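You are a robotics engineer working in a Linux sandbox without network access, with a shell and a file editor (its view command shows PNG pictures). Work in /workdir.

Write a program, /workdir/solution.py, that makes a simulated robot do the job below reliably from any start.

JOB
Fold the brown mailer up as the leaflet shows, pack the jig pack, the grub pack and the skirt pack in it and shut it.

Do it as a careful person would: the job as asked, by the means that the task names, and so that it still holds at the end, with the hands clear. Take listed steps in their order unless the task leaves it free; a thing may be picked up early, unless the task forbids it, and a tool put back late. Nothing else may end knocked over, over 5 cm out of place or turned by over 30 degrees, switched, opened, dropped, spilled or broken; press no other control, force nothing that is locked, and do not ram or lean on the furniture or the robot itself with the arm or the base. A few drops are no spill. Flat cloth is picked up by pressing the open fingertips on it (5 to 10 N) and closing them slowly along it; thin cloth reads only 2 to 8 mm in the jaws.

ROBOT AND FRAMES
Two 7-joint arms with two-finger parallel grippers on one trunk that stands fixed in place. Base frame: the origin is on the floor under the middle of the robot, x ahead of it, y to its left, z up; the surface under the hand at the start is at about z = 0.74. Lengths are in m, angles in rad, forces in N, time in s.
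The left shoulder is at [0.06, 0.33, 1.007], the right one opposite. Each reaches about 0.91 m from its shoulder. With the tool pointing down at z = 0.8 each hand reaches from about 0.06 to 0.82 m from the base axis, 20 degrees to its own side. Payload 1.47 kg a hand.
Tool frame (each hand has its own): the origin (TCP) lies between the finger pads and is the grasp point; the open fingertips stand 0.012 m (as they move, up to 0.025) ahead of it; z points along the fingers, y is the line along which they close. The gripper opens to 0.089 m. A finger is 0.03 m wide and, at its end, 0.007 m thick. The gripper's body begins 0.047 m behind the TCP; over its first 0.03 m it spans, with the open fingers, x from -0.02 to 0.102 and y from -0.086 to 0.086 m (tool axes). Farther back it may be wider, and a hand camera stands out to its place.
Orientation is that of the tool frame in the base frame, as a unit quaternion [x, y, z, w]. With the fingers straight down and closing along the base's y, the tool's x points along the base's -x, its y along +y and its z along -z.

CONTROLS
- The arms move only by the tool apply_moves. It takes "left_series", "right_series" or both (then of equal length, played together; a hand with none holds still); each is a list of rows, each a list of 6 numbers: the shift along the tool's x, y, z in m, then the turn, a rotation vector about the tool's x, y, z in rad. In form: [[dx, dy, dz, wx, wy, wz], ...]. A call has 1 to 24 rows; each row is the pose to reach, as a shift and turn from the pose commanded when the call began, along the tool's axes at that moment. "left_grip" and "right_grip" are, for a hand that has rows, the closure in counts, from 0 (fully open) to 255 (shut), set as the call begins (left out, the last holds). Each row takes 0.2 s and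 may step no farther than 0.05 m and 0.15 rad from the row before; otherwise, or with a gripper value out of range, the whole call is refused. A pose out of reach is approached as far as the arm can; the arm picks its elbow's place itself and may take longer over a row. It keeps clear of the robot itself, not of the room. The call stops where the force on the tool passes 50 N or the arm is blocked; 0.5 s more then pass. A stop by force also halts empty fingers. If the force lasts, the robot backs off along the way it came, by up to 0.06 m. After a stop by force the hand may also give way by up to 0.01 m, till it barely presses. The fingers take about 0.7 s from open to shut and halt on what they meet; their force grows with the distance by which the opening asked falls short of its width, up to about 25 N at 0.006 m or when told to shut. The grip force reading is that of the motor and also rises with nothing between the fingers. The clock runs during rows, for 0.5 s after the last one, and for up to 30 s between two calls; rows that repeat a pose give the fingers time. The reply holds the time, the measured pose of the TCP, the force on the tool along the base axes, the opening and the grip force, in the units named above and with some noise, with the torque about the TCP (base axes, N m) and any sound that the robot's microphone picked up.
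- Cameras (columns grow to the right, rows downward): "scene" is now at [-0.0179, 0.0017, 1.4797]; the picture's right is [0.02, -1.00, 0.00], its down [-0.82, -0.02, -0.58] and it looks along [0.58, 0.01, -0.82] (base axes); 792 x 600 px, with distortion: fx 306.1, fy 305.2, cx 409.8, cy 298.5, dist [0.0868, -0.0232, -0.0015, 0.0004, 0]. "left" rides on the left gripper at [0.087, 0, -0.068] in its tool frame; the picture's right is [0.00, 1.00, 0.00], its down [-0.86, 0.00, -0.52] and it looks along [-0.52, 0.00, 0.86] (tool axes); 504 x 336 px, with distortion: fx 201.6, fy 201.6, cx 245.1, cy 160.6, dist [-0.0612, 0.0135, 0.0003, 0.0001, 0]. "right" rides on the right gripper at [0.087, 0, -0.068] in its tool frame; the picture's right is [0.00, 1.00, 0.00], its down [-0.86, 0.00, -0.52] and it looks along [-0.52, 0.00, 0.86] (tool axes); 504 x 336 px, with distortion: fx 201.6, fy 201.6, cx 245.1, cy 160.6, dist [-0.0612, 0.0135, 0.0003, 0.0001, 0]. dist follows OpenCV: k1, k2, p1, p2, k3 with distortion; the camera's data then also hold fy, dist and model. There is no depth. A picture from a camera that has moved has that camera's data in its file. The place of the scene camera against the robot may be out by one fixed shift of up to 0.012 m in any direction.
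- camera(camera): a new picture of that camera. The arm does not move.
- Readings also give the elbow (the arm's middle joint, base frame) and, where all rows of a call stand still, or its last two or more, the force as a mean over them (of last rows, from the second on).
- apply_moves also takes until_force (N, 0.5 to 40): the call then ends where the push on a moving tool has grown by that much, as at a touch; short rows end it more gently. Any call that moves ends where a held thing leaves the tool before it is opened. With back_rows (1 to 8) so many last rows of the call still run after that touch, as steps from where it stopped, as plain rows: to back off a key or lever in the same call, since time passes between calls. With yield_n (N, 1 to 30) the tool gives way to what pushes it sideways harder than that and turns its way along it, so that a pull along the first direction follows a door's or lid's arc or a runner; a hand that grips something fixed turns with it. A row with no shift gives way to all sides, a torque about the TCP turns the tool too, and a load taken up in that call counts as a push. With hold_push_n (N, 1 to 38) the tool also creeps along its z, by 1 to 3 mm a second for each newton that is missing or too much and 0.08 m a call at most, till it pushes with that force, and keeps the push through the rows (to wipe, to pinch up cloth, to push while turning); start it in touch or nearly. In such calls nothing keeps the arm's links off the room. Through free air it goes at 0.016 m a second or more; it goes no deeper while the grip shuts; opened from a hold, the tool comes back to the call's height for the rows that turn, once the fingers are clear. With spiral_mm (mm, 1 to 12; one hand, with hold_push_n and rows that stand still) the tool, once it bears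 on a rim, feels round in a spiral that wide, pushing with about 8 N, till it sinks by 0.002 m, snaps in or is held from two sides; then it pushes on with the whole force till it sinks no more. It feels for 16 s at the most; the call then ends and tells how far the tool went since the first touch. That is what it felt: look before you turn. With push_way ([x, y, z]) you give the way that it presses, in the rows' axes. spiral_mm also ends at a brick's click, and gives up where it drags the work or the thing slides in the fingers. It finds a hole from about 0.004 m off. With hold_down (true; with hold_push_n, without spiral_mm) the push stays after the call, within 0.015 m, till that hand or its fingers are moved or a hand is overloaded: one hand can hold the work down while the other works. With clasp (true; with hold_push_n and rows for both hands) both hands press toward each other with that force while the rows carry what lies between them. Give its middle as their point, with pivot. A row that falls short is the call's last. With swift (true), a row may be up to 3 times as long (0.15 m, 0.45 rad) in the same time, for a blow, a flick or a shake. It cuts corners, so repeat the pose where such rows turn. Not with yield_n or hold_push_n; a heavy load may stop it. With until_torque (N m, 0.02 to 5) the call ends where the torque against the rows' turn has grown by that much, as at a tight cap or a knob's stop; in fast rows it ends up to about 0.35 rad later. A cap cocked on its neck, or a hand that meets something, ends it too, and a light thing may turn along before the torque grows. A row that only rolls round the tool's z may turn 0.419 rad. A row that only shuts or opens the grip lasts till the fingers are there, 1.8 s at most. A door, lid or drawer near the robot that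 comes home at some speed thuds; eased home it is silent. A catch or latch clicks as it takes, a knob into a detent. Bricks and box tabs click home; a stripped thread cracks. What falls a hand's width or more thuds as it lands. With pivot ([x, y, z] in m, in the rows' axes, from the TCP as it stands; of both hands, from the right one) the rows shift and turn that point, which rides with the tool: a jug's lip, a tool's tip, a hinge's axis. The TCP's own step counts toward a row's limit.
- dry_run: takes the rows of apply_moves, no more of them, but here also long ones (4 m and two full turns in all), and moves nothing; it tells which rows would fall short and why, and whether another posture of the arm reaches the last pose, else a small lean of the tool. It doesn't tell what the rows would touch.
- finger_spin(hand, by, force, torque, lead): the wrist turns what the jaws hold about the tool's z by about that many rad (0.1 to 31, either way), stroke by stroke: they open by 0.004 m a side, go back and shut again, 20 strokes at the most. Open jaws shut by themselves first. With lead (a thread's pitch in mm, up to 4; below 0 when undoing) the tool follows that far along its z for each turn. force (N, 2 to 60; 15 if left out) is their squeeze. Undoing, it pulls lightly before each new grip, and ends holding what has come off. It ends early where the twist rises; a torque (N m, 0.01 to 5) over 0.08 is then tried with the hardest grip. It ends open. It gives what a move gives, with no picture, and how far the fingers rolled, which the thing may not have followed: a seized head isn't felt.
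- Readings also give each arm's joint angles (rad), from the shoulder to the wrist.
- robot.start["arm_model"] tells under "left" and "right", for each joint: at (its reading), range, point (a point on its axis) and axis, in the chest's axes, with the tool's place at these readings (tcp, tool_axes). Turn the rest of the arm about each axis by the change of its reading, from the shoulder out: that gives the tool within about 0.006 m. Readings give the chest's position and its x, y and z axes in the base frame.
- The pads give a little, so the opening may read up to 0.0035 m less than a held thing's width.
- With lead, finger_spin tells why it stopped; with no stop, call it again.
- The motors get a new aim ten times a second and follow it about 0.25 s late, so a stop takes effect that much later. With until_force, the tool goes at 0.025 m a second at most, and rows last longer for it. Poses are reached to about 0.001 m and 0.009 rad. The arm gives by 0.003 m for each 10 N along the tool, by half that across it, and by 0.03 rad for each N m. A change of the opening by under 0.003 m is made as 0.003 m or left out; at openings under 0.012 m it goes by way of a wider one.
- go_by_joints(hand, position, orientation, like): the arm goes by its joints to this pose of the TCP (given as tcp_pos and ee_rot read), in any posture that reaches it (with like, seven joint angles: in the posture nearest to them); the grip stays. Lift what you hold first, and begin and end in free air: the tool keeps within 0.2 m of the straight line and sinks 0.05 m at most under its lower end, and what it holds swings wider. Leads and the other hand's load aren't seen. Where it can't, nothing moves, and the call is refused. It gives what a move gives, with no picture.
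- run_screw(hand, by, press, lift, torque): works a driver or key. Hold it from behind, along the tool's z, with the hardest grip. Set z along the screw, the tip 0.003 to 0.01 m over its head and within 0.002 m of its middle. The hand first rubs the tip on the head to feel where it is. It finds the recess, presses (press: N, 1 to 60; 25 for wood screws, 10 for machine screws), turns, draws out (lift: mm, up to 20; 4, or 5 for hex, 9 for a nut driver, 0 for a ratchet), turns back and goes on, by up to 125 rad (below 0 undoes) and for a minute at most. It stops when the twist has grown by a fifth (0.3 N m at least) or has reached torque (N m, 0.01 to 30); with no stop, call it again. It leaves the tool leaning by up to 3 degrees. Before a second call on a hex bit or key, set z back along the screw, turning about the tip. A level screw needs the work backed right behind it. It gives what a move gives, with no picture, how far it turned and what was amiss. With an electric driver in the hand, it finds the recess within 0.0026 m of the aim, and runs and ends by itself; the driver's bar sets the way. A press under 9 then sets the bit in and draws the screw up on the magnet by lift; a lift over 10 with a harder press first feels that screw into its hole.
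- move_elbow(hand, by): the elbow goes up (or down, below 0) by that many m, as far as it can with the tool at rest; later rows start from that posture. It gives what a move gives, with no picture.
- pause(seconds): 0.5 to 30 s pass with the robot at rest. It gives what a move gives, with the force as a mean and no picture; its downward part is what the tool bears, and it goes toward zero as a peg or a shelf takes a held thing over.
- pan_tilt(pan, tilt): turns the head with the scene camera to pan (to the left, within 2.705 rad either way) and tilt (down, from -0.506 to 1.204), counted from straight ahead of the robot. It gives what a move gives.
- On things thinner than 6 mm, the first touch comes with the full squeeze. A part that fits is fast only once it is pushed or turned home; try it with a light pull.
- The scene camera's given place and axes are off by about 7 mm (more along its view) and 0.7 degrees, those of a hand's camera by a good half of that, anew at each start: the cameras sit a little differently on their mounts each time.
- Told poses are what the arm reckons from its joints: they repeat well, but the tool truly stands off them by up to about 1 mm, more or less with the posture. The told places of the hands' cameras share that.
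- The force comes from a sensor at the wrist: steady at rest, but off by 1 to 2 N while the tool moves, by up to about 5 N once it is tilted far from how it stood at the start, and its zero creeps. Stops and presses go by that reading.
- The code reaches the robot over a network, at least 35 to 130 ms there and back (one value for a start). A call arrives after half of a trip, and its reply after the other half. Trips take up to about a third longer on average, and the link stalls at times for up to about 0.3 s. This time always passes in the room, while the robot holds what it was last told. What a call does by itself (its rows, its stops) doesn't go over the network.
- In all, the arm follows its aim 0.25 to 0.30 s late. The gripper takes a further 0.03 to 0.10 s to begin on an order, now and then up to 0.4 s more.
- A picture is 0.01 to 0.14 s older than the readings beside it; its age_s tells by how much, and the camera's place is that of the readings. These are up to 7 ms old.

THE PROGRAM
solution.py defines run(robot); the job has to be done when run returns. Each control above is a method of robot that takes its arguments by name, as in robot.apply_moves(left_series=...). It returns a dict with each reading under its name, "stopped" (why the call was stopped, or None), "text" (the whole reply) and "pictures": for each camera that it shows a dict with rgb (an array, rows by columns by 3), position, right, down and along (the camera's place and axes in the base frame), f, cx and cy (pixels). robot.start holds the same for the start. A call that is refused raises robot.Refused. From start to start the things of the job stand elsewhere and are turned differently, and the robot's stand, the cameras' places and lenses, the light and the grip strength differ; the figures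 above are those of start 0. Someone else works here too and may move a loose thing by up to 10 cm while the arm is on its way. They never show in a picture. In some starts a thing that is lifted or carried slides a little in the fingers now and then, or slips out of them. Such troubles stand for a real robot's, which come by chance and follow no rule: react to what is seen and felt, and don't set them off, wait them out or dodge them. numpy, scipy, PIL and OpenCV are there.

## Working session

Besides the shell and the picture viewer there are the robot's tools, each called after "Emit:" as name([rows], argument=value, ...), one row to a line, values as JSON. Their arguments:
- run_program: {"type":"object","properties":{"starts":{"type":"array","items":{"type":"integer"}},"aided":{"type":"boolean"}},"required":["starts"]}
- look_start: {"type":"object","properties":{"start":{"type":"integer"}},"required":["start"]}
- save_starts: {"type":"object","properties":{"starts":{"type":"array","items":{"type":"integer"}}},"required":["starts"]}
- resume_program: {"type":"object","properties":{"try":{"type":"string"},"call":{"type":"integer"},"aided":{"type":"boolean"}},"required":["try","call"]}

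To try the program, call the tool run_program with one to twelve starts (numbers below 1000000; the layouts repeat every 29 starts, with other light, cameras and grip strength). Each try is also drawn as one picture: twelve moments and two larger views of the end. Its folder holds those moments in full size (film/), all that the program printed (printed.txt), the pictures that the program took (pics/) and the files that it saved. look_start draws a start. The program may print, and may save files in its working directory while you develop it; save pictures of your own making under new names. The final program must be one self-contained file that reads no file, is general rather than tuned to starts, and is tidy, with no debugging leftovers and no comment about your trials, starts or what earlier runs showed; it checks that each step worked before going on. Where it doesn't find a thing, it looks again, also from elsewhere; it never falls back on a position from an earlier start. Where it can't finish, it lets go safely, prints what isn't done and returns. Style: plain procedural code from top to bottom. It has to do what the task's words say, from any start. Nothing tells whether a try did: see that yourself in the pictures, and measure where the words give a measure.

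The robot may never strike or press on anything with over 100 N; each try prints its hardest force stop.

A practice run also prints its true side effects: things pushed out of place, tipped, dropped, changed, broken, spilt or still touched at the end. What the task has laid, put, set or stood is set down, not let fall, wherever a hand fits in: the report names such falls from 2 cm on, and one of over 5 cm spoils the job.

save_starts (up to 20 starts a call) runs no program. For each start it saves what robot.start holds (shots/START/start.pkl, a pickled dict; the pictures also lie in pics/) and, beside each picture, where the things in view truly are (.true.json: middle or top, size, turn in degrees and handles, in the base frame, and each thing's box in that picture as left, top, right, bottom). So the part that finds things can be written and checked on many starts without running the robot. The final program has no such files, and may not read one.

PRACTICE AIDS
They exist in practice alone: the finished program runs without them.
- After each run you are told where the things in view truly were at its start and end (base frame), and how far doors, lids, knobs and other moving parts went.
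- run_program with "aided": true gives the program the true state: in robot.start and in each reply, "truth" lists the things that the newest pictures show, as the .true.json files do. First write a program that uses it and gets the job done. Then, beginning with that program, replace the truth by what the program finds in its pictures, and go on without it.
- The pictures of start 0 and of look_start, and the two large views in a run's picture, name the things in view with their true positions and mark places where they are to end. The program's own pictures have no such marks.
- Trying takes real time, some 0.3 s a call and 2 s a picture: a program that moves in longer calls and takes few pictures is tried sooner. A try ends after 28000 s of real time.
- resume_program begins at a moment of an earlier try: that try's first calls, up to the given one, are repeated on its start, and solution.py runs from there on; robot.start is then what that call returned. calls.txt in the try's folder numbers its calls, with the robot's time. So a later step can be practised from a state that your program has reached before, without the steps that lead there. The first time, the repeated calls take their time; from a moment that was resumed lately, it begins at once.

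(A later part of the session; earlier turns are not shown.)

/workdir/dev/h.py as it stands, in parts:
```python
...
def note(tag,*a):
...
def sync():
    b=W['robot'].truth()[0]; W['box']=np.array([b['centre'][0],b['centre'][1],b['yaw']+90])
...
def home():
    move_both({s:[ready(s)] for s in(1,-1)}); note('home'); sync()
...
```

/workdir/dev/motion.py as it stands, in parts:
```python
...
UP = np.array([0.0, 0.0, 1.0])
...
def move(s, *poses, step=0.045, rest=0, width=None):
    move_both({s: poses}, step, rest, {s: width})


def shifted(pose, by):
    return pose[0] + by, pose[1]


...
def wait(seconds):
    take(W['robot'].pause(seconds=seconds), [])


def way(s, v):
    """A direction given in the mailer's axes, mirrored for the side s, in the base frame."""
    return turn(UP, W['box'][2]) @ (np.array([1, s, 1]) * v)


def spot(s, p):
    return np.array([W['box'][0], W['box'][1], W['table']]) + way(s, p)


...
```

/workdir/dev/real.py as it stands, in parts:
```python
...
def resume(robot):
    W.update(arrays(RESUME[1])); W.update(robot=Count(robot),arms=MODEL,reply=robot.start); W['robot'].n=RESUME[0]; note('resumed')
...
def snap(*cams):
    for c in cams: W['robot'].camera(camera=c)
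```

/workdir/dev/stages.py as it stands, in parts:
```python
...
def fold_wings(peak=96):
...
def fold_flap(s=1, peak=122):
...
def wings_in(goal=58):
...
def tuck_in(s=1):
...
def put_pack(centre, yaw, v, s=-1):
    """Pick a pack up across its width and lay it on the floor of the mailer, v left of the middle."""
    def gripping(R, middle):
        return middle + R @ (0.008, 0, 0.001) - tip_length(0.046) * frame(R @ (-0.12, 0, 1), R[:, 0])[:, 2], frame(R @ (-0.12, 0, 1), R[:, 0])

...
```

```bash
cd /workdir; cat dev/stages.py
```

```text
DOWN = (0, 0, -1)
FRONT_HINGE = np.array([-0.0665, 0, 0.0015])
BACK_HINGE = np.array([0.0665, 0, 0.0015])


def ready(s):
    return np.array([0.42, 0.15 + 0.27 * s, W['table'] + 0.30]), frame(DOWN, (1, 0.5 * s, 0))


def bear_down(hands, push, zero):
    """Lower these hands until each presses on the table with this force."""
    for _ in range(8):
        missing = {s: push * UP - (force(s) - zero[s]) for s in hands}
        note('hold', *[force(s) - zero[s] for s in hands])
        if all(m[2] < 0.2 * push for m in missing.values()):
            return
        paths = {}
        for s, m in missing.items():
            inward = unit(np.array([0.06, 0.33 * s, 0]) - W['aim'][s][0] * [1, 1, 0])
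            ahead = m[2] * (0.0002 * inward - 0.00065 * UP) - 0.0003 * m * [1, 1, 0]
            paths[s] = [shifted(W['aim'][s], ahead * min(1, 0.007 / np.linalg.norm(ahead)))]
        move_both(paths, step=0.004, rest=2)
    raise Setback('the mailer could not be pressed down')


def touching(s, u, v, z, x):
    """Pose in which the shut fingers just touch the flat card."""
    pose = at(s, (u, v, 0.003), z, x)
    return shifted(pose, UP * (0.015 * abs(pose[1][2, 0]) + 0.006 * abs(pose[1][2, 1])))


def press_on(poses, push, height=0.16):
    move_both({s: [shifted(p, height * UP)] for s, p in poses.items()}, widths={s: 0 for s in poses})
    move_both({s: [shifted(p, 0.03 * UP), shifted(p, 0.004 * UP)] for s, p in poses.items()}, rest=2)
    zero = {s: force(s) for s in poses}
    move_both({s: [p, shifted(p, -0.0004 * push * UP)] for s, p in poses.items()}, step=0.003, rest=2)
    bear_down(poses, push, zero)


def hold(s, u, v, z, x, push=14.0):
    W['held'] = touching(s, u, v, z, x)
    press_on({s: W['held']}, push)


def let_go(s, rise=0.16):
    pose = W['held']
    move(s, pose, shifted(pose, 0.004 * UP), step=0.01)
    move(s, shifted(pose, rise * UP))


def from_shoulder(s, p):
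    return np.hypot(p[0] - 0.06, p[1] - 0.33 * s)


def leading(s, goal):
    """1 if this side of the blank has to go toward the front to reach the goal, else -1."""
    start = W['box']
    before, ahead = spot(s, (0, 0.175, 0)), way(s, (1, 0, 0))
    W['box'] = goal
    travel = (spot(s, (0, 0.175, 0)) - before) @ (ahead + way(s, (1, 0, 0)))
    W['box'] = start
    return 1 if travel < 0 else -1


def slide_to(goal):
    """Push the flat blank with a fingertip in a corner between side flap and ear on either side."""
    def fingertip(s, clear=0.0):
        p = np.array([ends[s] * (0.068 + clear), 0.177 + clear, 0])
        tilt = np.interp(from_shoulder(s, spot(s, p)), [0.2, 0.32, 0.6, 0.74], [-20, 0, 0, 26])
        pose = at(s, p, (sin(tilt), 0, -cos(tilt)), (1, 0, 0), corner=-0.015 * ends[s])
        return shifted(pose, UP * 0.03 * max(0, -ends[s] * sin(tilt)))

    start = W['box'].copy()
    ends = {s: leading(s, goal) for s in (1, -1)}
    press_on({s: fingertip(s, 0.009) for s in ends}, 1.5, 0.1)
    sink = {s: (measured(s)[0] - fingertip(s, 0.009)[0] + 0.0008) * UP for s in ends}
    note('touch', sink)
    move_both({s: [shifted(fingertip(s, 0.009), sink[s])] for s in ends})
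    paths = {s: [] for s in ends}
    for k in np.linspace(0, 1, 9):
        W['box'] = start + k * (goal - start)
        for s in ends:
            paths[s].append(shifted(fingertip(s), sink[s]))
    move_both(paths, step=0.012, rest=2)
    note('slid', force(1), force(-1), ends)
    move_both({s: [shifted(fingertip(s, 0.004), 0.004 * UP), shifted(fingertip(s, 0.004), 0.14 * UP)] for s in ends})


def bring_to_edge(front):
    goal = np.array([front + 0.105, 0.19, 0])
    for _ in range(5):
        if np.all(np.abs(W['box'] - goal) < [0.007, 0.02, 4]):
            return
        direct = all(leading(s, goal) == 1 for s in (1, -1))
        slide_to(goal if direct else goal + (0.06, 0, 0))
        sync()
    raise Setback('the blank could not be slid to the table edge')


def overbend(s, push, hinge, zero, corner=0.015, goal=145):
    extra = 0.0
    for _ in range(6):
        p = tip_in_box(s, corner=corner)
        angle = np.degrees(np.arctan2(p[2] - 0.0033, (p[0] - hinge) * np.sign(hinge)))
        felt = np.linalg.norm(force(s) - zero)
        note('overbend', round(angle, 1), force(s) - zero)
        if angle > goal - 2 or felt > 12:
            break
        extra += min(0.005, 0.0012 * (goal - angle))
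        move(s, shifted(push(138), -extra * UP), step=0.003, rest=2)
    wait(4)
    note('held')


def front_wall(s=-1):
    def push(a, r=0.060):
        lean = np.interp(a, [45, 90, 135], [38, 25, 3])
        radial, out = np.array([-cos(a), 0, sin(a)]), np.array([-sin(a), 0, -cos(a)])
        back = np.array([-sin(lean), 0, cos(lean)])
        p = 0.0735 * radial - np.interp(a, [0, 25], [0.024, 0.0735 - r]) * back if a < 90 - lean else r * radial
        return at(s, FRONT_HINGE + p + 0.0015 * out + (0, 0.07, 0), -back + (0, -0.12, 0), (1, 0, 0), corner=0.015)

    hold(-s, 0.016, 0.0, (0, -0.5, -0.87), (1, 0, 0), 15)
    before = at(s, (-0.149, 0.07, -0.02), (0.1, -0.12, -1), (1, 0, 0), corner=0.015)
    move(s, shifted(before, 0.15 * UP), width=0)
    move(s, before, shifted(push(0), way(s, (-0.003, 0, -0.003))), step=0.03, rest=2)
    zero = force(s)
    move(s, shifted(push(12), way(s, (-0.001, 0, 0))), push(25), step=0.008, rest=2)
    note('front 25', force(s) - zero)
    move(s, *[push(a) for a in range(34, 139, 8)], rest=2)
    overbend(s, push, -0.0665, zero)
    move(s, *[push(a) for a in range(138, 70, -16)], shifted(push(70), 0.1 * UP))
    note('front wall')
    let_go(-s)


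def pinching(s, unfold=0.0, roll=0.0, foot=0.26):
    """Pose of the hand that grips the front wall, opened outward by unfold, with the box rolled onto that hand's side."""
    p, R = at(s, (-0.0665, 0.04, 0.044), (0, -sin(38), -cos(38)), (0, -1, 0))
    for point, axis, angle in ((FRONT_HINGE, (0, -s, 0), unfold), ((0, foot, 0), (-s, 0, 0), roll)):
        about, step = spot(s, np.array(point)), turn(way(s, axis), angle)
        p, R = about + step @ (p - about), step @ R
    return p + W.get('sink', 0), R


def grip_front(s, lean=9):
    W['sink'] = np.zeros(3)
    pose = pinching(s, lean)
    move(s, shifted(pose, 0.14 * UP), width=0.05)
    move(s, shifted(pose, 0.05 * UP), pose, rest=2)
    zero = force(s)
    move(s, pose, width=0, rest=3)
    note('gripped', force(s) - zero, opening(s))
    move(s, pinching(s), rest=2)
    bear_down([s], 3.0, {s: zero})
    W['sink'] = W['aim'][s][0] - pinching(s)[0]
    note('upright', W['sink'])


def release_front(s, lean=0):
    pose = shifted(pinching(s, lean), 0.0015 * UP)
    move(s, pose)
    move(s, pose, width=0.05, rest=2)
    shift(s, 0.14 * UP)


def carry_to(s, goal):
    move(s, shifted(pinching(s), 0.004 * UP))
    start, path = W['box'], []
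    for k in np.linspace(0, 1, 7)[1:]:
        W['box'] = start + k * (goal - start)
        path.append(shifted(pinching(s), 0.004 * UP))
    move(s, *path, pinching(s), step=0.02)
    note('carried', force(s))


def behind(a, r, v, gap):
    return BACK_HINGE + turn((0, -1, 0), a) @ (r, v, -gap)


def hook(s, a, out=0.0):
    """Shut fingers under the side edge of the tuck flap, with the back wall raised by a."""
    z = unit((np.interp(a, [15, 60, 105], [-0.05, 0.05, -0.1]), -0.82, -0.57))
    p = behind(a, 0.236, 0.0925 + out, np.interp(a, [20, 70], [0.0, 0.007])) + 0.025 * z
    p[2] = max(p[2], 0.028)
    return at(s, p, z, (0, -1, 0), corner=np.interp(a, [20, 80], [0.015, 0.0]))


def back_wall(s=1):
    def press(a, r=0.06):
        z = (np.interp(a, [105, 135], [-0.5, -0.05]), np.interp(a, [110, 130], [-0.6, -0.2]), -1)
        return at(s, behind(a, r, 0.065, 0.007), z, (0, -1, 0))

    move(s, shifted(hook(s, 5, 0.04), 0.14 * UP), width=0)
    move(s, hook(s, 5, 0.04))
    move(-s, pinching(-s, roll=12), step=0.012, rest=2)
    note('tilted', force(-s), zs())
    move(s, hook(s, 5), hook(s, 11), rest=2)
    note('under', force(s))
    move(-s, pinching(-s), step=0.008, rest=2)
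    note('level', force(s), force(-s))
    release_front(-s)
    note('released', force(s))
    hold(-s, 0.0, 0.05, (0.15, -0.5, -0.85), (0, 1, 0), 15)
    note('holding', force(s))
    for a in (35, 50, 65, 80, 95):
        move(s, hook(s, a - 8), hook(s, a), rest=2)
        note('back up', a, force(s), force(-s))
    move(s, *[hook(s, a) for a in range(87, 30, -9)])
    note('back released')
    let_go(-s)
    sync()
    hold(-s, 0.0, 0.235, (0, -0.4, -0.92), (0, 1, 0))
    zero = force(s)
    move(s, *[hook(s, a) for a in range(45, 106, 10)])
    note('back 105')
    move(s, press(110, 0.23), press(112, 0.15), press(117, 0.12), press(123, 0.09), press(129), press(135), press(138), step=0.02, rest=2)
    overbend(s, press, 0.0665, zero, 0.0)
    move(s, press(135), press(120), press(105), shifted(press(105), way(s, (0.06, 0.02, 0.0))), shifted(press(105), way(s, (0.08, 0.16, 0.05))), step=0.02)
    note('back wall')
    let_go(-s)


def ears(s, peak=162):
    z, x = (0, -0.8, -0.6), (1, 0, 0)

    def finger(end, a, clear=0.0):
        """Fingertip against the outside of the ear at this end, when that is folded in by a."""
        along, normal = np.array([-end * sin(a), cos(a), 0]), np.array([end * cos(a), sin(a), 0])
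        corner = (0.069 * end, 0.105, 0.024) + 0.046 * along + (0.0015 + 0.005 * sin(a) + clear) * normal
        return at(s, corner + (0.015 * end * np.clip(cos(a) * 3, -1, 1), 0, 0), z, x)

    out = way(s, (0, 0.06, 0.02))
    move(s, shifted(finger(1, 0, 0.02), out + way(s, (0, 0.03, 0.1))), width=0)
    for end in (1, -1):
        start = finger(end, 0, 0.02)
        move(s, shifted(start, out), start, *[finger(end, a) for a in np.linspace(0, peak, 12)], rest=8)
        note('ear in', force(s))
        move(s, *[finger(end, a) for a in (145, 125, 105, 85, 65)], shifted(finger(end, 65), out + way(s, (0, 0.02, 0))))
        note('ear')


def pad(s, v, h, lean, tilt, width, finger):
    """Tip of the outer (1) or inner (-1) finger at v, h; leaning outward and tilted to the front."""
    x = np.array([cos(tilt), 0, sin(tilt)])
    z = np.array([sin(tilt) * cos(lean), -sin(lean), -cos(tilt) * cos(lean)])
    return at(s, (-0.003 - 0.016 * sin(lean), v, h), z, x, width, (0, finger, 0))


def side_up(s, foot):
    def raising(a):
        lean, tilt = np.interp(a, [30, 90], [42, 8]), np.interp(a, [20, 70], [0, 28])
        v, h = 0.108 + 0.151 * cos(a) + 0.0015 * sin(a), 0.151 * sin(a)
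        reach = np.interp(a, [12, 30], [0.022, 0.016])
        return pad(s, v - reach * sin(lean), max(h - reach * cos(lean), 0.009), lean, tilt, 0.06, 1)

    first = shifted(raising(8), way(s, (0, 0.075, 0)))
    move(s, shifted(first, 0.12 * UP), width=0.06)
    move(-s, pinching(-s, 0, 7, foot), step=0.01)
    note('rolled', force(-s))
    move(s, shifted(raising(8), way(s, (0, 0.03, 0.06))), shifted(raising(8), way(s, (0, 0.03, 0))), raising(8), raising(14), rest=2)
    note('under', force(s))
    move(-s, pinching(-s), step=0.005, rest=2)
    note('level', force(s), force(-s))
    move(s, *[raising(a) for a in np.linspace(14, 90, 11)], rest=2)
    note('wall up', force(s))
    move(s, *[raising(a) for a in (80, 70, 60, 50)], shifted(raising(50), way(s, (0, 0.02, 0.04))))
    note('wall free', force(s))


def steady_lid(s):
    """Let go of the front wall and push the back wall upright by the top of the tuck flap."""
    def finger(u, v, h):
        return at(s, (u, v, h), (0.35, 0, -0.94), (1, 0, 0))

    release_front(s, 0)
    move(s, finger(0.0, 0.19, 0.26), finger(0.18, 0.18, 0.25), finger(0.18, 0.05, 0.24), width=0)
    move(s, finger(0.083, 0.05, 0.243), step=0.02, rest=2)


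def astride(s, h):
    """Fingers on either side of the rolled side wall, tilted so that the camera clears the lid."""
    return at(s, (-0.003, 0.1045, h), (sin(26), 0, -cos(26)), (1, 0, 0))


def side_roll(s, skip=False):
    def inner(v, h, lean, width=0.07):
        return pad(s, v, h, lean, 26 + lean / 8, width, -1)

    def raising(a):
        return inner(0.108 + 0.12 * cos(a) + 0.012 * sin(a), 0.12 * sin(a) - 0.012 * cos(a), np.interp(a, [40, 90], [55, 45]))

    def rolling(top, lean, r=0.035):
        a = top + np.interp(top, [0, 20], [0, 15])
        v = 0.108 - 0.007 * sin(top) - r * sin(a) + 0.0015 * cos(a) + 0.004 * max(0, cos(a))
        return inner(v, 0.0745 + 0.007 * cos(top) + r * cos(a) + 0.005 * sin(a), lean)

    def nn(*a): note(*a, force(s), err(s), opening(s))

    if not skip:
        move(s, shifted(raising(36), way(s, (0, 0.035, 0.06))), width=0.07)
        move(s, shifted(raising(36), way(s, (0, 0.035, 0))), *[raising(a) for a in np.linspace(36, 90, 7)], rest=2)
    nn('wall up')
    move(s, rolling(0, 45), rolling(20, 58), rolling(40, 50), rolling(56, 42), rolling(75, 30), rolling(90, 22), step=0.008, rest=2)
    nn('over')
    for a, lean, r in ((30, 12, 0.036), (45, 4, 0.038), (60, 0, 0.042), (68, 0, 0.054)):
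        v, h = 0.101 - (r + 0.007) * cos(a) - 0.0015 * sin(a), 0.0745 - r * sin(a) + 0.005 * cos(a)
        w = (0.1105 - v) / cos(lean) + 0.002
        move(s, inner(v, h, lean, w), width=w, step=0.006, rest=2)
        nn('down', a)
    move(s, astride(s, 0.025), width=0, step=0.004, rest=3)
    nn('squeeze')
    for rise in (0.004, 0.008, 0.0, 0.008, 0.0, 0.008):
        if opening(s) < 0.012:
            break
        move(s, astride(s, 0.025 + rise), step=0.002, rest=3)
        nn('rise')
    move(s, astride(s, 0.028), step=0.004)
    move(s, astride(s, 0.028), width=0.015, rest=2)
    nn('eased')
    steady_lid(-s)
    nn('steadied')
    W['heard'] = ''
    move(s, astride(s, 0.028), width=0.0105, rest=3)
    nn('closed')
    for h in np.arange(0.018, -0.006, -0.004):
        move(s, astride(s, h), step=0.004, rest=2)
        nn('press')
        if 'click' in W['heard'] or force(s)[2] > 30:
            break
    move(s, astride(s, 0.025), step=0.004, rest=2)
    nn('unloaded')
    move(s, astride(s, 0.025), width=0.03, rest=2)
    nn('opened')
    move_both({s: [shifted(astride(s, 0.13), way(s, (-0.04, 0, 0)))], -s: [shifted(W['aim'][-s], way(-s, (0.03, 0, 0.07)))]})
    note('side')


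LID_HINGE = np.array([0.0665, 0, 0.074])


def on_lid(lid):
    """Axes of the lid when shut by this angle: away from its inner face, sideways, along it."""
    return turn((0, -1, 0), lid) @ np.diag([-1.0, 1, 1])


def both(pose_of):
    return {s: pose_of(s) for s in (1, -1)}


def fold_wings(peak=96):
    def pinch(s, w, back=0.0):
        out = np.array([-sin(w), cos(w), 0])
        z = -sin(30) * out - cos(30) * UP
        return at(s, LID_HINGE + (0, 0.097, 0.089) + 0.037 * out - back * z, z, -out)

    move_both(both(lambda s: [pinch(s, 0, 0.14)]), widths={1: 0.06, -1: 0.06})
    move_both(both(lambda s: [pinch(s, 0, 0.04), pinch(s, 0)]), rest=1)
    move_both(both(lambda s: [pinch(s, 0)]), rest=4, widths={1: 0, -1: 0})
    note('wings gripped', opening(1), opening(-1), force(1), force(-1))
    move_both(both(lambda s: [pinch(s, w) for w in np.linspace(0, peak, 15)]), rest=5)
    note('wings in', force(1), force(-1))
    move_both(both(lambda s: [pinch(s, w) for w in np.linspace(peak, 52, 7)]))
    move_both(both(lambda s: [pinch(s, 52)]), rest=2, widths={1: 0.03, -1: 0.03})
    move_both(both(lambda s: [pinch(s, 52, 0.06), shifted(pinch(s, 52, 0.1), way(s, (0, 0.06, 0)))]))
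    note('wings')


def fold_flap(s=1, peak=122):
    def pinch(a, back=0.0, sink=0.0):
        along = on_lid(a)[:, 2]
        z = -sin(38) * along - (0, cos(38), 0)
        return at(s, LID_HINGE + (0, 0.066, 0.130 - sink) + 0.04 * along - back * z, z, -along)

    move(s, pinch(0, 0.08), width=0.07)
    move(s, pinch(0), rest=1)
    move(s, pinch(0), width=0, rest=4)
    note('flap gripped', opening(s), force(s))
    move(s, *[pinch(a, 0, 0.005) for a in np.linspace(0, peak, 15)], rest=5)
    note('flap in', force(s))
    move(s, *[pinch(a, 0, 0.002) for a in np.linspace(peak, 65, 7)], pinch(60))
    move(s, pinch(60), width=0.03, rest=2)
    move(s, pinch(60, 0.08), shifted(pinch(60, 0.1), 0.05 * UP))
    note('flap')


def wings_in(goal=58):
    def finger(s, lid, gap=0.0, sink=0.0):
        out, side, along = on_lid(lid).T
        z = -cos(25) * side - sin(25) * along
        return at(s, LID_HINGE + (0.092 - sink) * along + 0.007 * out + (0.1015 + gap) * side, z, -out)

    move_both(both(lambda s: [shifted(finger(s, 0, 0.09), 0.05 * UP), finger(s, 0, 0.05)]), widths={1: 0, -1: 0}, rest=2)
    zero = both(force)
    gap = -0.003
    move_both(both(lambda s: [finger(s, 0, gap)]), step=0.008, rest=2)
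    for _ in range(5):
        push = np.mean([(force(s) - zero[s]) @ way(s, (0, 1, 0)) for s in zero])
        note('clasp', gap, force(1) - zero[1], force(-1) - zero[-1])
        if push > 10:
            break
        gap -= 0.00025 * (13 - push)
        move_both(both(lambda s: [finger(s, 0, gap)]), rest=2)
    for lids in ((0, 5, 10, 15, 20), (26, 32, 38), np.linspace(44, goal, 4)):
        move_both(both(lambda s: [finger(s, lid, gap, 0.003) for lid in lids]), step=0.008, rest=2)
        note('lid', lids[-1], force(1) - zero[1], force(-1) - zero[-1])
    move_both(both(lambda s: [finger(s, goal - 8, gap), finger(s, goal - 16, gap), finger(s, goal - 16, 0.01), finger(s, goal - 16, 0.06)]), step=0.01)
    note('wings inside')


def tuck_in(s=1):
    def guide(lid, flap, clear=0.0):
        inward, side, along = on_lid(lid + flap).T
        p = LID_HINGE + 0.13 * on_lid(lid)[:, 2] + np.interp(lid, [55, 76], [0.046, 0.016]) * along - (0.0015 + clear) * inward + 0.02 * side
        return at(s, p, (np.interp(lid + flap, [90, 135, 180], [-0.15, 0.2, 0.5]), -0.5, -0.87), (1, 0, 0), corner=0.015)

    def presser(lid, clear=0.0):
        inward, side, along = on_lid(lid).T
        p = LID_HINGE + 0.085 * along - (0.001 + clear) * inward + 0.008 * side
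        return at(-s, p, (np.interp(lid, [40, 90], [-0.2, 0.0]), -0.45, -0.89), (1, 0, 0), corner=-0.015)

    move_both({s: [shifted(guide(38, 55, 0.05), 0.03 * UP + way(s, (0, 0.08, 0))), guide(38, 55, 0.04)],
               -s: [shifted(presser(38, 0.03), 0.05 * UP + way(-s, (0, 0.08, 0))), presser(38, 0.03)]})
    for part in (((38, 55), (42, 68), (46, 82)), ((49, 96), (51, 108), (53, 118)), ((58, 118), (62, 116)), ((66, 112), (71, 107)), ((76, 102),)):
        move_both({s: [guide(lid, flap) for lid, flap in part], -s: [presser(lid) for lid, flap in part]}, step=0.008, rest=2)
        note('tuck', part[-1], force(s), force(-s))
    move(s, shifted(guide(76, 102), way(s, (-0.03, 0, 0.008))), shifted(guide(76, 102), way(s, (-0.05, 0.1, 0.08))))
    note('guide away')
    for lid in (82, 88, 92, 95, 98):
        move(-s, presser(lid), step=0.006, rest=2)
        note('shut', lid, force(-s))
    move(-s, presser(88), presser(80), shifted(presser(80), 0.12 * UP), step=0.02)
    note('shut')


def put_pack(centre, yaw, v, s=-1):
    """Pick a pack up across its width and lay it on the floor of the mailer, v left of the middle."""
    def gripping(R, middle):
        return middle + R @ (0.008, 0, 0.001) - tip_length(0.046) * frame(R @ (-0.12, 0, 1), R[:, 0])[:, 2], frame(R @ (-0.12, 0, 1), R[:, 0])

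    heading = min((yaw, yaw + 180), key=lambda a: abs((a - 110 + 180) % 360 - 180))
    pose = gripping(frame(DOWN, (cos(heading), sin(heading), 0)), np.array(centre))
    move(s, shifted(pose, 0.14 * UP), width=0.066)
    move(s, shifted(pose, 0.03 * UP), pose, rest=1)
    move(s, pose, width=0.042, rest=3)
    note('pack gripped', opening(s), force(s))
    lean = 16 * np.sign(v)
    R = frame(way(1, (0, sin(lean), -cos(lean))), way(1, (-1, 0, 0)))
    down = gripping(R, spot(1, (0.008, v, 0.012 + 0.023 * abs(sin(lean)))))
    above = shifted(down, -0.11 * R[:, 2])
    move(s, shifted(pose, 0.04 * UP), shifted(pose, 0.15 * UP), shifted(above, 0.03 * UP + way(1, (-0.03, 0, 0))), above, step=0.035)
    note('pack over', opening(s), force(s))
    move(s, shifted(down, -0.02 * R[:, 2]), down, step=0.015, rest=2)
    note('pack down', opening(s), force(s))
    move(s, down, width=0.051, rest=2)
    move(s, shifted(down, -0.02 * R[:, 2]), above, shifted(above, 0.03 * UP + way(1, (-0.03, 0, 0))), step=0.025)
    note('pack')
```

```bash
cd /workdir; cat dev/real.py dev/main.py dev/build.sh dev/vis.py dev/sheet.py
```

```text
np.set_printoptions(precision=4,suppress=True,linewidth=220)
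import time
LOG=open('log.txt','w'); T0=time.time()
def say(*a):
    LOG.write(' '.join(str(x) for x in a)+'\n'); LOG.flush()
QUIET={'hold'}
STATE=open('state.txt','w')
def plain(x):
    if isinstance(x,np.ndarray): return ('ARR',x.tolist())
    if isinstance(x,dict): return {k:plain(v) for k,v in x.items()}
    if isinstance(x,(list,tuple)): return type(x)(plain(v) for v in x)
    return x.item() if isinstance(x,np.generic) else x
def arrays(x):
    if isinstance(x,tuple) and len(x)==2 and isinstance(x[0],str) and x[0]=='ARR': return np.array(x[1])
    if isinstance(x,dict): return {k:arrays(v) for k,v in x.items()}
    if isinstance(x,(list,tuple)): return type(x)(arrays(v) for v in x)
    return x
def resume(robot):
    W.update(arrays(RESUME[1])); W.update(robot=Count(robot),arms=MODEL,reply=robot.start); W['robot'].n=RESUME[0]; note('resumed')
LAST={}
def short(n): return ''.join(w[0] for w in n.split()).upper() if n not in('lid',) else 'lid'
def truth(): return {x['name'].replace('brown mailer ',''):x for x in W['reply'].get('truth',[])}
def note(tag,*a):
    if tag in QUIET: return
    ch=[]
    for n,x in truth().items():
        if 'now' in x and abs(x['now']-LAST.get(n,0))>0.9: ch.append('%s=%.0f'%(short(n),x['now'])); LAST[n]=x['now']
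        if n=='brown mailer' or n.endswith('pack'):
            pose=(round(x['centre'][0],3),round(x['centre'][1],3),round(x['centre'][2],3),round(x['yaw']+90,1),x['tilt'])
            if pose!=LAST.get(n): ch.append(n[:4]+str(pose)); LAST[n]=pose
    STATE.write('%d %r\n'%(W['robot'].n,plain({k:v for k,v in W.items() if k not in('robot','reply','arms')}))); STATE.flush()
    for h in('left','right'):
        e=np.round(W['reply'].get(h+'_elbow',LAST.get(h,np.zeros(3))),2)
        if np.abs(e-LAST.get(h,0)).max()>0.06: ch.append('elbow%s%s'%(h[0].upper(),e)); LAST[h]=e
    extra=[(k,v) for k,v in W['reply'].items() if 'sound' in k]
    say('%5.1f'%W['reply']['time_s'],'#%d'%W['robot'].n,tag,*[np.round(x,1) if isinstance(x,np.ndarray) and np.abs(x).max()>0.3 else x for x in a],' '.join(ch),*extra)
def sync():
    b=truth()['brown mailer']; W['box']=np.array([b['centre'][0],b['centre'][1],b['yaw']+90])
class Count:
    def __init__(s,r): s.r=r; s.n=0; s.start=r.start; s.Refused=r.Refused; s.keys=set()
    def __getattr__(s,k):
        def f(**kw):
            s.n+=1; r=getattr(s.r,k)(**kw)
            for key,v in r.items():
                if key.split('_',1)[-1] not in('tcp_pos','ee_rot','ft_force','ft_torque','width','grasp_force','joint angles','elbow','mean force') and key not in('taken','text','pictures','truth','stopped','time_s','chest position','chest axes','head pan, tilt') and 'joints allow' not in key and 'held thing left' not in str(v) and k!='dry_run': say('   NOTE #%d'%s.n,key,':',str(v)[:200])
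            return r
        return f
def begin(robot,fresh=True):
    W.update(robot=Count(robot),arms=robot.start.get('arm_model') or MODEL,chest=np.array([0,0,1.007]),table=0.74,reply=robot.start)
    if 'left_tcp_pos' not in robot.start: wait(0.5)
    W['aim']={s:measured(s) for s in(1,-1)}
    if fresh:
        for s in(1,-1): swing(s,ready(s))
        W['robot'].camera(camera='scene'); wait(0.5); say(len(truth()),[short(n) for n in truth()])
    sync(); note('begin')
def home():
    move_both({s:[ready(s)] for s in(1,-1)})
    for s in(1,-1): swing(s,ready(s))
    note('home'); sync()
def run(robot):
    try: main(robot)
    except Setback as e: note('SETBACK',e,force(1),force(-1))
    say('real %.0f s'%(time.time()-T0))
MODEL={'left': {'at': [1.32121, -0.36774, -0.78714, 2.13454, -0.26861, 1.2816, -2.49792], 'range': [[-3.05433, 3.05433], [-2.02458, 2.05949], [-3.05433, 3.05433], [-0.05236, 3.15905], [-3.05433, 3.05433], [-1.65806, 3.10669], [-3.05433, 3.05433]], 'point': [[0.06, 0.33, 0.0], [0.06, 0.33, 0.0], [0.034, 0.4321, 0.2734], [0.0786, 0.4077, 0.2867], [0.37, 0.2135, 0.2611], [0.37, 0.2135, 0.2611], [0.4307, 0.1676, 0.1642]], 'axis': [[0.0, 0.0, -1.0], [0.969, 0.247, 0.0], [0.0888, -0.3484, -0.9331], [0.5207, 0.8149, -0.2547], [-0.7652, 0.5778, 0.2841], [0.6025, 0.7981, -0.0001], [-0.0008, 0.0008, 1.0]], 'slides': [False, False, False, False, False, False, False], 'tcp': [0.4308, 0.1675, 0.0144], 'tool_axes': [[-1.0, 0.003, -0.0008], [0.003, 1.0, -0.0008], [0.0008, -0.0008, -1.0]]}, 'right': {'at': [0.64455, -0.18378, -0.39078, 2.09527, -0.07435, 1.21772, -2.85588], 'range': [[-3.05433, 3.05433], [-2.02458, 2.05949], [-3.05433, 3.05433], [-0.05236, 3.15905], [-3.05433, 3.05433], [-1.65806, 3.10669], [-3.05433, 3.05433]], 'point': [[0.06, -0.33, 0.0], [0.06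, -0.33, 0.0], [0.0172, -0.3622, 0.2881], [0.0674, -0.3495, 0.2969], [0.403, -0.257, 0.251], [0.403, -0.257, 0.251], [0.4759, -0.2356, 0.1539]], 'axis': [[0.0, 0.0, 1.0], [-0.6008, 0.7994, 0.0], [-0.1461, -0.1098, 0.9832], [-0.2561, 0.9641, 0.0696], [0.9003, 0.2641, -0.346], [-0.2816, 0.9595, -0.0001], [-0.0001, -0.0002, -1.0]], 'slides': [False, False, False, False, False, False, False], 'tcp': [0.4759, -0.2356, 0.0041], 'tool_axes': [[-1.0, 0.0002, 0.0001], [0.0002, 1.0, -0.0001], [-0.0001, -0.0002, -1.0]]}}
def front_guess():
    c=W['robot'].camera(camera='scene')['pictures']['scene']
    xs=np.arange(0.17,0.5,0.002); best=[]
    for y in np.arange(-0.35,0.6,0.05):
        d=np.c_[xs,0*xs+y,0*xs+0.74]-c['position']; z=d@c['along']; a,b=d@c['right']/z,d@c['down']/z; r2=a*a+b*b; g=1+c['dist'][0]*r2+c['dist'][1]*r2*r2
        px=c['rgb'][(c['cy']+c['fy']*b*g).astype(int),(c['cx']+c['f']*a*g).astype(int)].astype(float)
        k=(px[:,1]>1.15*px[:,0])&(px[:,1]>50); best.append(xs[np.argmax(k)])
    wait(0.5); say('front',np.median(best)); return 0.24+0.05*round((np.median(best)-0.24)/0.05)
def zs(): return {short(n):round(x['centre'][2]-0.7415,3) for n,x in truth().items() if 'now' in x}
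def fresh(robot):
    W.update(robot=Count(robot),arms=robot.start.get('arm_model') or MODEL,chest=np.array([0,0,1.007]),table=0.74,reply=robot.start)
    W['aim']={s:measured(s) for s in(1,-1)}
    for s in(1,-1): swing(s,(np.array([0.40,0.15+0.4*s,1.1]),ready(s)[1]))
    W['front']=front_guess(); sync(); note('begin')
def err(s):
    p,R=measured(s); p0,R0=W['aim'][s]
    return 'err mm %s deg %.1f'%(np.round((p-p0)*1000,1),np.degrees(np.linalg.norm(rotvec(R@R0.T))))
def snap(*cams):
    for c in cams: W['robot'].camera(camera=c)
def main(robot):
    resume(robot); T=truth()
    for n,v in (('jig',0.056),('grub',-0.056),('skirt',0)):
        x=T[n+' pack']; put_pack(x['centre'],x['yaw'],v)
    home(); snap('scene'); wait(0.5); sync()
    fold_wings(); snap('scene'); wait(0.5); sync(); fold_flap(); home(); wings_in(); snap('scene'); wait(0.5); sync(); note('seen'); tuck_in(); home(); snap('scene'); wait(3); note('end')
#!/bin/bash
# build.sh [run call]
cd /workdir/dev; (cat motion.py; echo; echo; [ -f vision.py ] && cat vision.py; echo; echo; cat stages.py real.py main.py
if [ -n "$1" ]; then echo "RESUME=($2,$(grep "^$2 " ../runs/$1/state.txt | tail -1 | cut -d' ' -f2-))"; fi) > ../solution.py; python -m py_compile ../solution.py
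import cv2,json,numpy as np,glob
def load(f):
    c=json.load(open(f.replace('.png','.json'))); c={k:(np.array(v) if isinstance(v,list) else v) for k,v in c.items()}
    c['rgb']=cv2.imread(f)[:,:,::-1].copy(); return c
def project(c,P):
    d=np.asarray(P,float)-c['position']; z=d@c['along']; x=d@c['right']/z; y=d@c['down']/z
    k1,k2,p1,p2,k3=c['dist']; r2=x*x+y*y; g=1+k1*r2+k2*r2**2+k3*r2**3
    xd=x*g+2*p1*x*y+p2*(r2+2*x*x); yd=y*g+p1*(r2+2*y*y)+2*p2*x*y
    uv=np.stack([c['cx']+c['f']*xd,c['cy']+c['fy']*yd],-1)
    uv[(z<=0.01)|(r2>3.2)]=-1e4
    return uv
def ortho(c,x0,x1,y0,y1,z,res):
    xs=np.arange(x1,x0,-res); ys=np.arange(y1,y0,-res)
    X,Y=np.meshgrid(xs,ys,indexing='ij'); P=np.stack([X,Y,np.full_like(X,z)],-1)
    uv=project(c,P).astype(np.float32)
    return cv2.remap(c['rgb'],uv[...,0],uv[...,1],cv2.INTER_CUBIC),uv
import sys,glob,cv2,numpy as np
fs=[f for a in sys.argv[3:] for f in sorted(glob.glob(a))]; cols=int(sys.argv[1]); sc=float(sys.argv[2])
F=[cv2.resize(cv2.imread(f),(int(504*sc),int(336*sc)),interpolation=cv2.INTER_AREA) for f in fs]
F=[np.clip((x/255.)**0.7*255,0,255).astype(np.uint8) for x in F]
for x,f in zip(F,fs): cv2.putText(x,f.split('/')[-1][:-4],(3,14),0,0.45,(0,255,255))
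F+=[F[0]*0]*(-len(F)%cols)
cv2.imwrite('/tmp/s.png',np.vstack([np.hstack(F[i:i+cols]) for i in range(0,len(F),cols)]))
```

View /workdir/runs/043_start9/film.png

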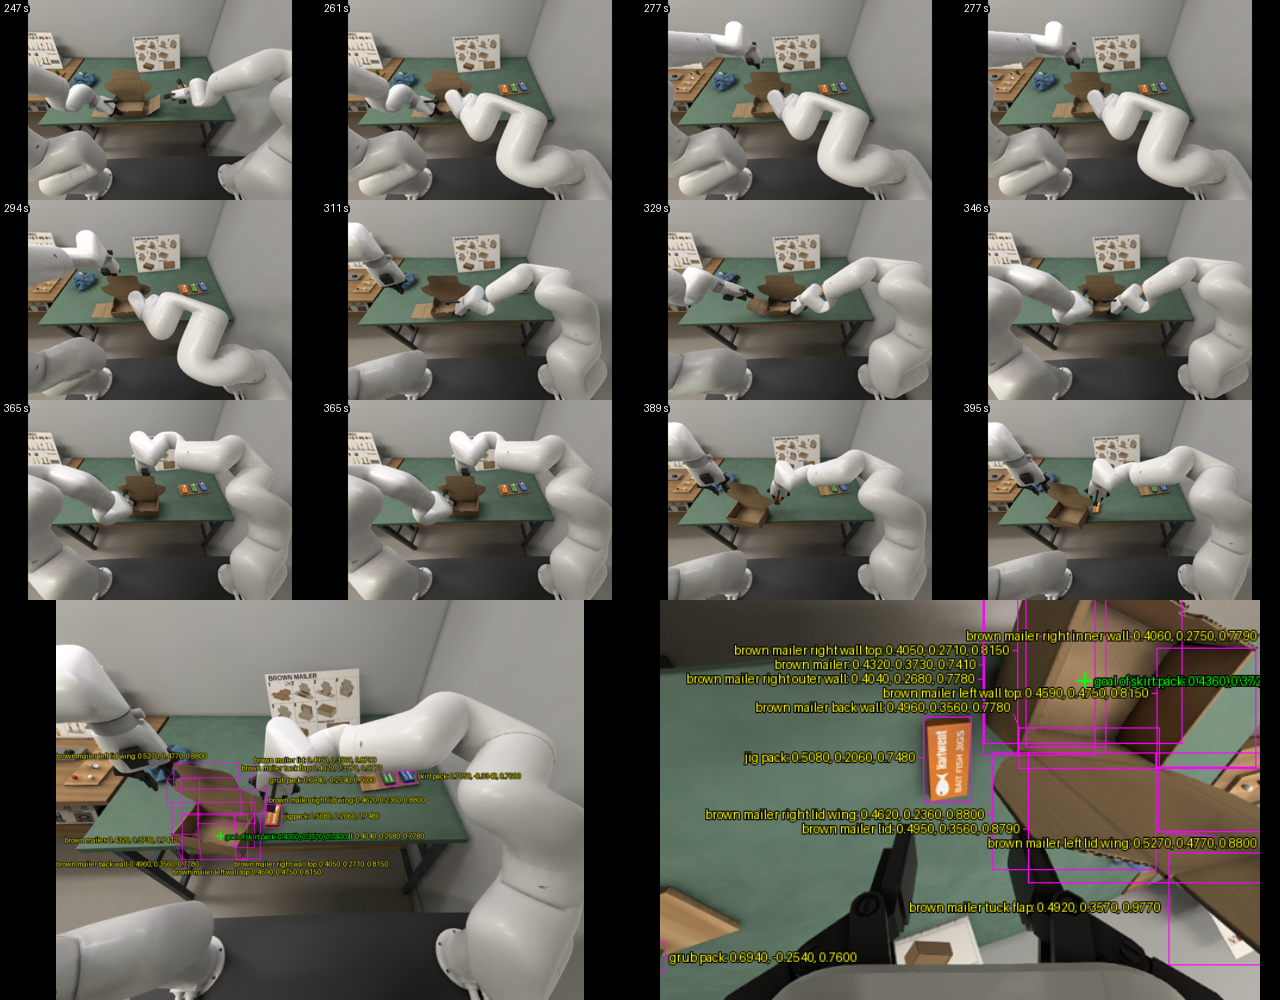

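```bash
cd /workdir; ls runs/043_start9 runs/043_start9/film; cat runs/043_start9/log.txt; tail -15 runs/043_start9/calls.txt | cut -c1-200; cat dev/h.py
```

```text
runs/043_start9:
calls.txt
film
film.png
log.txt
printed.txt
solution.py
state.txt

runs/043_start9/film:
00_247s.png
01_261s.png
02_277s.png
03_277s.png
04_294s.png
05_311s.png
06_329s.png
07_346s.png
08_365s.png
09_365s.png
10_389s.png
11_395s.png
374.6 #195 resumed brow(0.498, 0.149, 0.741, -1.0, 0) jig (0.682, -0.175, 0.76, -85.0, 0) LLW=1 RWT=84 LWT=82 TF=1 RFE=90 LFE=90 ROW=90 LOW=90 RIW=96 LIW=97 RBE=90 LBE=90 elbowL[0.01 0.32 1.3 ] elbowR[ 0.05 -0.34  1.31]
384.4 #199 pack gripped 0.046 [-0.6  0.1  0.4] elbowR[ 0.28 -0.28  1.2 ]
389.0 #200 pack over 0.046 [-0.8 -0.2 -0.4] brow(0.433, 0.373, 0.741, -14.0, 0) jig (0.507, 0.176, 0.864, 269.0, 16) RLW=2 lid=1 BW=90 FW=90 elbowR[ 0.21 -0.2   1.23]
391.8 #201 pack down 0.046 [-0.4  0.3 -0.4] brow(0.433, 0.373, 0.741, -15.0, 0) jig (0.508, 0.205, 0.758, 269.0, 16)
395.3 #203 pack brow(0.432, 0.373, 0.741, -15.0, 0) jig (0.508, 0.206, 0.748, 268.0, 0)
189 365.2 s apply_moves
190 366.9 s apply_moves
191 369.0 s apply_moves
192 372.5 s go_by_joints
193 373.5 s go_by_joints
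194 373.5 s camera
195 374.6 s pause
196 380.2 s apply_moves
197 381.2 s apply_moves
198 382.8 s apply_moves
199 384.4 s apply_moves
200 389.0 s apply_moves
201 391.8 s apply_moves
202 393.2 s apply_moves
203 395.3 s apply_moves
import sys,os,pickle,time; sys.path.insert(0,'/workdir/dev')
import sim, numpy as np
np.set_printoptions(precision=4,suppress=True,linewidth=220)
MODEL=pickle.load(open('/workdir/shots/1/start.pkl','rb'))['arm_model']
G={}
for f in ('motion','stages'): exec(compile(open('/workdir/dev/%s.py'%f).read(),f,'exec'),G)
globals().update({k:v for k,v in G.items() if not k.startswith('__')})
QUIET=set(os.environ.get('Q','hold,table,edge').split(','))
def short(n): return ''.join(w[0] for w in n.split()).upper() if n not in('lid',) else 'lid'
LAST={}
def note(tag,*a):
    if tag in QUIET: return
    r=W['robot']; t=r.truth(); ch=[]
    for x in t:
        if 'now' in x:
            n=x['name'][13:]
            if abs(x['now']-LAST.get(n,0))>0.9: ch.append('%s=%.0f'%(short(n),x['now'])); LAST[n]=x['now']
    for x in t[1:4]:
        pose=(*np.round(np.array(x['centre'])-[*t[0]['centre'][:2],0.74],3).tolist(),round(x['yaw']),round(x['tilt']))
        if abs(pose[1])<0.15 and pose!=LAST.get(x['name']): ch.append(x['name'][:3]+str(pose)); LAST[x['name']]=pose
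    b=t[0]; pose=(round(b['centre'][0],3),round(b['centre'][1],3),round(b['yaw']+90,1),b['tilt'])
    if pose!=LAST.get('pose'): ch.append(str(pose)); LAST['pose']=pose
    print('%5.1f'%r.d.time,tag,*[np.round(x,1) if isinstance(x,np.ndarray) and np.abs(x).max()>0.3 else x for x in a],' '.join(ch),'||',r.touched(),*['IK:'+k for k in sorted(BAD)]); BAD.clear()
G['note']=note
BAD=set(); Q={}
def check(h,p,R,jump=False):
    s=1 if h=='left' else -1
    if not jump and s in Q and np.linalg.norm(p-Q[s][1])<0.015 and np.abs(R-Q[s][2]).max()<0.07: return
    q,e=posture(s,(p,R),None if jump or s not in Q else Q[s][0].copy())
    if jump or s not in Q: q[[4,6]]=(q[[4,6]]+np.pi)%(2*np.pi)-np.pi
    Q[s]=(q,p,R); rg=np.array(MODEL[h]['range']); mg=np.minimum(q-rg[:,0],rg[:,1]-q)
    if e>1e-3: BAD.add('%s reach'%h); del Q[s]
    elif q[3]<0.75: BAD.add('%s far'%h)
    for i in np.where(mg<0.2)[0]: BAD.add('%s j%d%s'%(h,i+1,'!' if mg[i]<0 else ''))
    if abs(q[5])<0.12 : BAD.add('%s j6~0'%h)
def sync():
    b=W['robot'].truth()[0]; W['box']=np.array([b['centre'][0],b['centre'][1],b['yaw']+90])
G['sync']=sync
G['zs']=lambda: {short(n):round(W['robot'].d.geom(n).xpos[2]-0.7415,3) for n in('left lid wing','tuck flap')}
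def begin(state=None,box=(0.46,0.19,-90),front=0.27,**kw):
    r=sim.Robot(dict(box=box,board=(0.446,-0.263,-42),front=front),model=MODEL,**kw); r.check=check
    W.update(robot=r,arms=MODEL,chest=np.array([0,0,1.007]),table=0.74)
    if state: r.load(open('/tmp/st_%s.pkl'%state,'rb').read())
    W['reply']=r.reply(); W['aim']={s:r.cmd[HAND[s]] for s in(1,-1)}; sync()
    if not state:
        for s in(1,-1): swing(s,ready(s))
    return r
def keep(state): open('/tmp/st_%s.pkl'%state,'wb').write(W['robot'].save())
def home():
    move_both({s:[ready(s)] for s in(1,-1)}); note('home'); sync()
def err(s):
    p,R=measured(s); p0,R0=W['aim'][s]
    return 'err mm %s'%(np.round((p-p0)*1000,1))
G['err']=err
def setup(r,ang):
    for n,(a,p) in ang.items():
        i=r.names.index(n); r.d.qpos[r.qa[i]]=np.radians(a); r.peak[i]=p; r.extra[i]=a-(0.55*p-7)
    r.wait(0.5)

def folded(r):
    A={}
    for n in r.names:
        if 'wing' in n or n in('lid','tuck flap'): continue
        A[n]=(90,{'outer':90,'top':85,'inner':118}.get([w for w in n.split() if w in('outer','top','inner')][0] if any(w in n for w in('outer','top','inner')) else 0,150))
    for n,(a,p) in A.items():
        i=r.names.index(n); r.d.qpos[r.qa[i]]=np.radians(a); r.peak[i]=p; r.extra[i]=0.057*p
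    for n in('left','right'): r.d.eq_active[r.m.eq(n+' latch').id]=1
    r.wait(0.5); W['reply']=r.reply()
```

```bash
cd /workdir; python - <<'E'
import re
s=open('dev/stages.py').read()
s=s.replace("""    move(s, shifted(pose, 0.04 * UP), shifted(pose, 0.15 * UP), shifted(above, 0.03 * UP + way(1, (-0.03, 0, 0))), above, step=0.035)
""","""    outside = shifted(above, 0.03 * UP + way(1, (-0.03, 0, 0)))
    beside = gripping(R, spot(1, (-0.03, -0.27, 0.15)))
    move(s, shifted(pose, 0.04 * UP), shifted(pose, 0.14 * UP), beside, outside, above, step=0.04)
""").replace("""above, shifted(above, 0.03 * UP + way(1, (-0.03, 0, 0))), step=0.025)
""","""above, outside, step=0.025)
    move(s, beside)
""")
open('dev/stages.py','w').write(s)
E
cat > dev/main.py <<'E'
def main(robot):
    resume(robot)
    for c,y,v in (((0.682,-0.175,0.76),-175,0.056),((0.694,-0.254,0.76),-172,-0.056),((0.705,-0.334,0.76),-168,0)):
        put_pack(c,y,v)
    home(); snap('scene'); wait(0.5); sync()
    fold_wings(); snap('scene'); wait(0.5); sync(); fold_flap(); home(); snap('scene'); wait(0.5); sync(); wings_in(); snap('scene'); wait(0.5); sync(); note('seen'); tuck_in(); home(); snap('scene'); wait(3); note('end')
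E
dev/build.sh 042_start9 195
```

```text
(no output)
```

Emit:
resume_program(try="042_start9", call=195, aided=true)

```text
start 9: the program ran to its end; ended at 419 s after 18 calls; force stops 0; side effects: none; picture: runs/044_start9/film.png
truly, at the start (base frame, m): brown mailer middle [0.573, 0.24, 0.741], turned -78.0 degrees; jig pack middle [0.682, -0.175, 0.76], turned -175.0 degrees; brown mailer inside top [0.577, 0.241, 0.743], turned -78.0 degrees; grub pack middle [0.694, -0.254, 0.76], turned -172.0 degrees; skirt pack middle [0.705, -0.334, 0.76], turned -168.0 degrees; brown mailer front wall middle [0.472, 0.219, 0.741], turned to 0.0 degrees (shut 90.0, open 0.0); brown mailer left front ear middle [0.446, 0.352, 0.741], turned to -0.0 degrees (shut 90.0, open 0.0); brown mailer right front ear middle [0.501, 0.087, 0.741], turned to -0.0 degrees (shut 90.0, open 0.0); brown mailer left outer wall middle [0.543, 0.382, 0.741], turned to 0.0 degrees (shut 90.0, open 0.0); brown mailer right outer wall middle [0.602, 0.098, 0.741], turned to 0.0 degrees (shut 90.0, open 0.0); brown mailer left wall top middle [0.535, 0.421, 0.741], turned to 0.0 degrees (shut 90.0, open 0.0); brown mailer back wall middle [0.674, 0.261, 0.741], turned to -0.0 degrees (shut 90.0, open 0.0); brown mailer right wall top middle [0.61, 0.059, 0.741], turned to 0.0 degrees (shut 90.0, open 0.0); brown mailer left inner wall middle [0.527, 0.46, 0.741], turned to 0.0 degrees (shut 90.0, open 0.0); brown mailer left back ear middle [0.645, 0.393, 0.741], turned to 0.0 degrees (shut 90.0, open 0.0); brown mailer right inner wall middle [0.618, 0.021, 0.741], turned to 0.0 degrees (shut 90.0, open 0.0)
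truly, at the end (base frame, m): brown mailer middle [0.498, 0.149, 0.741], turned -91.0 degrees; jig pack middle [0.508, 0.207, 0.751], turned 179.0 degrees; brown mailer inside top [0.502, 0.149, 0.743], turned -91.0 degrees; grub pack middle [0.505, 0.091, 0.751], turned 179.0 degrees; skirt pack middle [0.705, -0.334, 0.76], turned -168.0 degrees; order board middle [0.694, -0.254, 0.746], turned -172.0 degrees; brown mailer left lid wing middle [0.565, 0.272, 0.88], turned to 1.1 degrees (shut 90.0, open 0.0); brown mailer left wall top middle [0.5, 0.254, 0.815], turned to 82.2 degrees (shut 90.0, open 0.0); brown mailer tuck flap middle [0.56, 0.147, 0.977], turned to 1.2 degrees (shut 90.0, open 0.0); brown mailer left outer wall middle [0.5, 0.257, 0.778], turned to 89.7 degrees (shut 90.0, open 0.0); brown mailer left inner wall middle [0.5, 0.25, 0.779], turned to 97.2 degrees (shut 90.0, open 0.0); brown mailer right lid wing middle [0.559, 0.023, 0.88], turned to 0.9 degrees (shut 90.0, open 0.0); brown mailer lid middle [0.563, 0.147, 0.879], turned to 1.5 degrees (shut 90.0, open 0.0); brown mailer front wall middle [0.431, 0.15, 0.778], turned to 90.1 degrees (shut 90.0, open 0.0); brown mailer right back ear middle [0.531, 0.043, 0.777], turned to 89.6 degrees (shut 90.0, open 0.0); brown mailer right wall top middle [0.495, 0.043, 0.815], turned to 83.7 degrees (shut 90.0, open 0.0)
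truly, parts that move: brown mailer front wall turns from 90 (shut) to 0 (open) degrees: 0 at the start, 0 to 90.1 on the way, 90.1 at the end; brown mailer left front ear turns from 90 (shut) to 0 (open) degrees: -0 at the start, -0 to 89.6 on the way, 89.6 at the end; brown mailer right front ear turns from 90 (shut) to 0 (open) degrees: -0 at the start, -0 to 89.6 on the way, 89.6 at the end; brown mailer left outer wall turns from 90 (shut) to 0 (open) degrees: 0 at the start, 0 to 89.7 on the way, 89.7 at the end; brown mailer right outer wall turns from 90 (shut) to 0 (open) degrees: 0 at the start, 0 to 89.7 on the way, 89.7 at the end; brown mailer left wall top turns from 90 (shut) to 0 (open) degrees: 0 at the start, 0 to 82.2 on the way, 82.2 at the end; brown mailer back wall turns from 90 (shut) to 0 (open) degrees: -0 at the start, -0 to 89.9 on the way, 89.9 at the end; brown mailer right wall top turns from 90 (shut) to 0 (open) degrees: 0 at the start, 0 to 83.7 on the way, 83.7 at the end
```

```bash
cd /workdir; cat runs/044_start9/log.txt
```

```text
374.6 #195 resumed brow(0.498, 0.149, 0.741, -1.0, 0) jig (0.682, -0.175, 0.76, -85.0, 0) grub(0.694, -0.254, 0.76, -82.0, 0) skir(0.705, -0.334, 0.76, -78.0, 0) LLW=1 RWT=84 LWT=82 TF=1 RFE=90 LFE=90 ROW=90 LOW=90 RIW=96 LIW=97 elbowL[0.01 0.32 1.3 ] elbowR[ 0.05 -0.34  1.31]
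384.5 #199 pack gripped 0.046 [-0.5  0.1  0.4] RBE=90 elbowR[ 0.28 -0.28  1.2 ]
389.5 #200 pack over 0.046 [-0.7  0.3 -0.4] jig (0.507, 0.175, 0.864, 269.0, 16) lid=2 FW=90 BW=90 LBE=90 elbowR[ 0.21 -0.21  1.23]
392.3 #201 pack down 0.046 [-0.7  0.  -0.6] jig (0.508, 0.205, 0.759, 269.0, 16)
397.8 #204 pack jig (0.508, 0.207, 0.751, 269.0, 0) elbowR[ 0.06 -0.32  1.3 ]
402.9 #207 pack gripped 0.046 [-0.2 -0.1  0.4] grub(0.694, -0.255, 0.76, -82.0, 0) elbowR[ 0.29 -0.35  1.2 ]
407.9 #208 pack over 0.046 [-0.8  0.2 -0.7] grub(0.506, 0.123, 0.864, 269.0, 16) elbowR[ 0.25 -0.17  1.17]
410.6 #209 pack down 0.046 [-0.6  0.1 -0.6] grub(0.505, 0.093, 0.758, 269.0, 16)
415.9 #212 pack grub(0.505, 0.091, 0.751, 269.0, 0) elbowR[ 0.12 -0.3   1.3 ]
   NOTE #213 the right forearm leant on something, up to 68 N : 
   NOTE #213 hardest press of base, trunk or arm so far : 43 N
   NOTE #213 stops so far : 1
   NOTE #213 stopped in row 8 (right hand) : the arm was blocked (forearm on something outside); the commanded pose is now the measured one
418.9 #213 SETBACK stopped in row 8 (right hand): the arm was blocked (forearm on something outside); the commanded pose is now the measured one [-0.3 -0.3  0.4] [-0.9 -0.4  0.5] elbowR[ 0.22 -0.36  1.25]
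real 72 s
```

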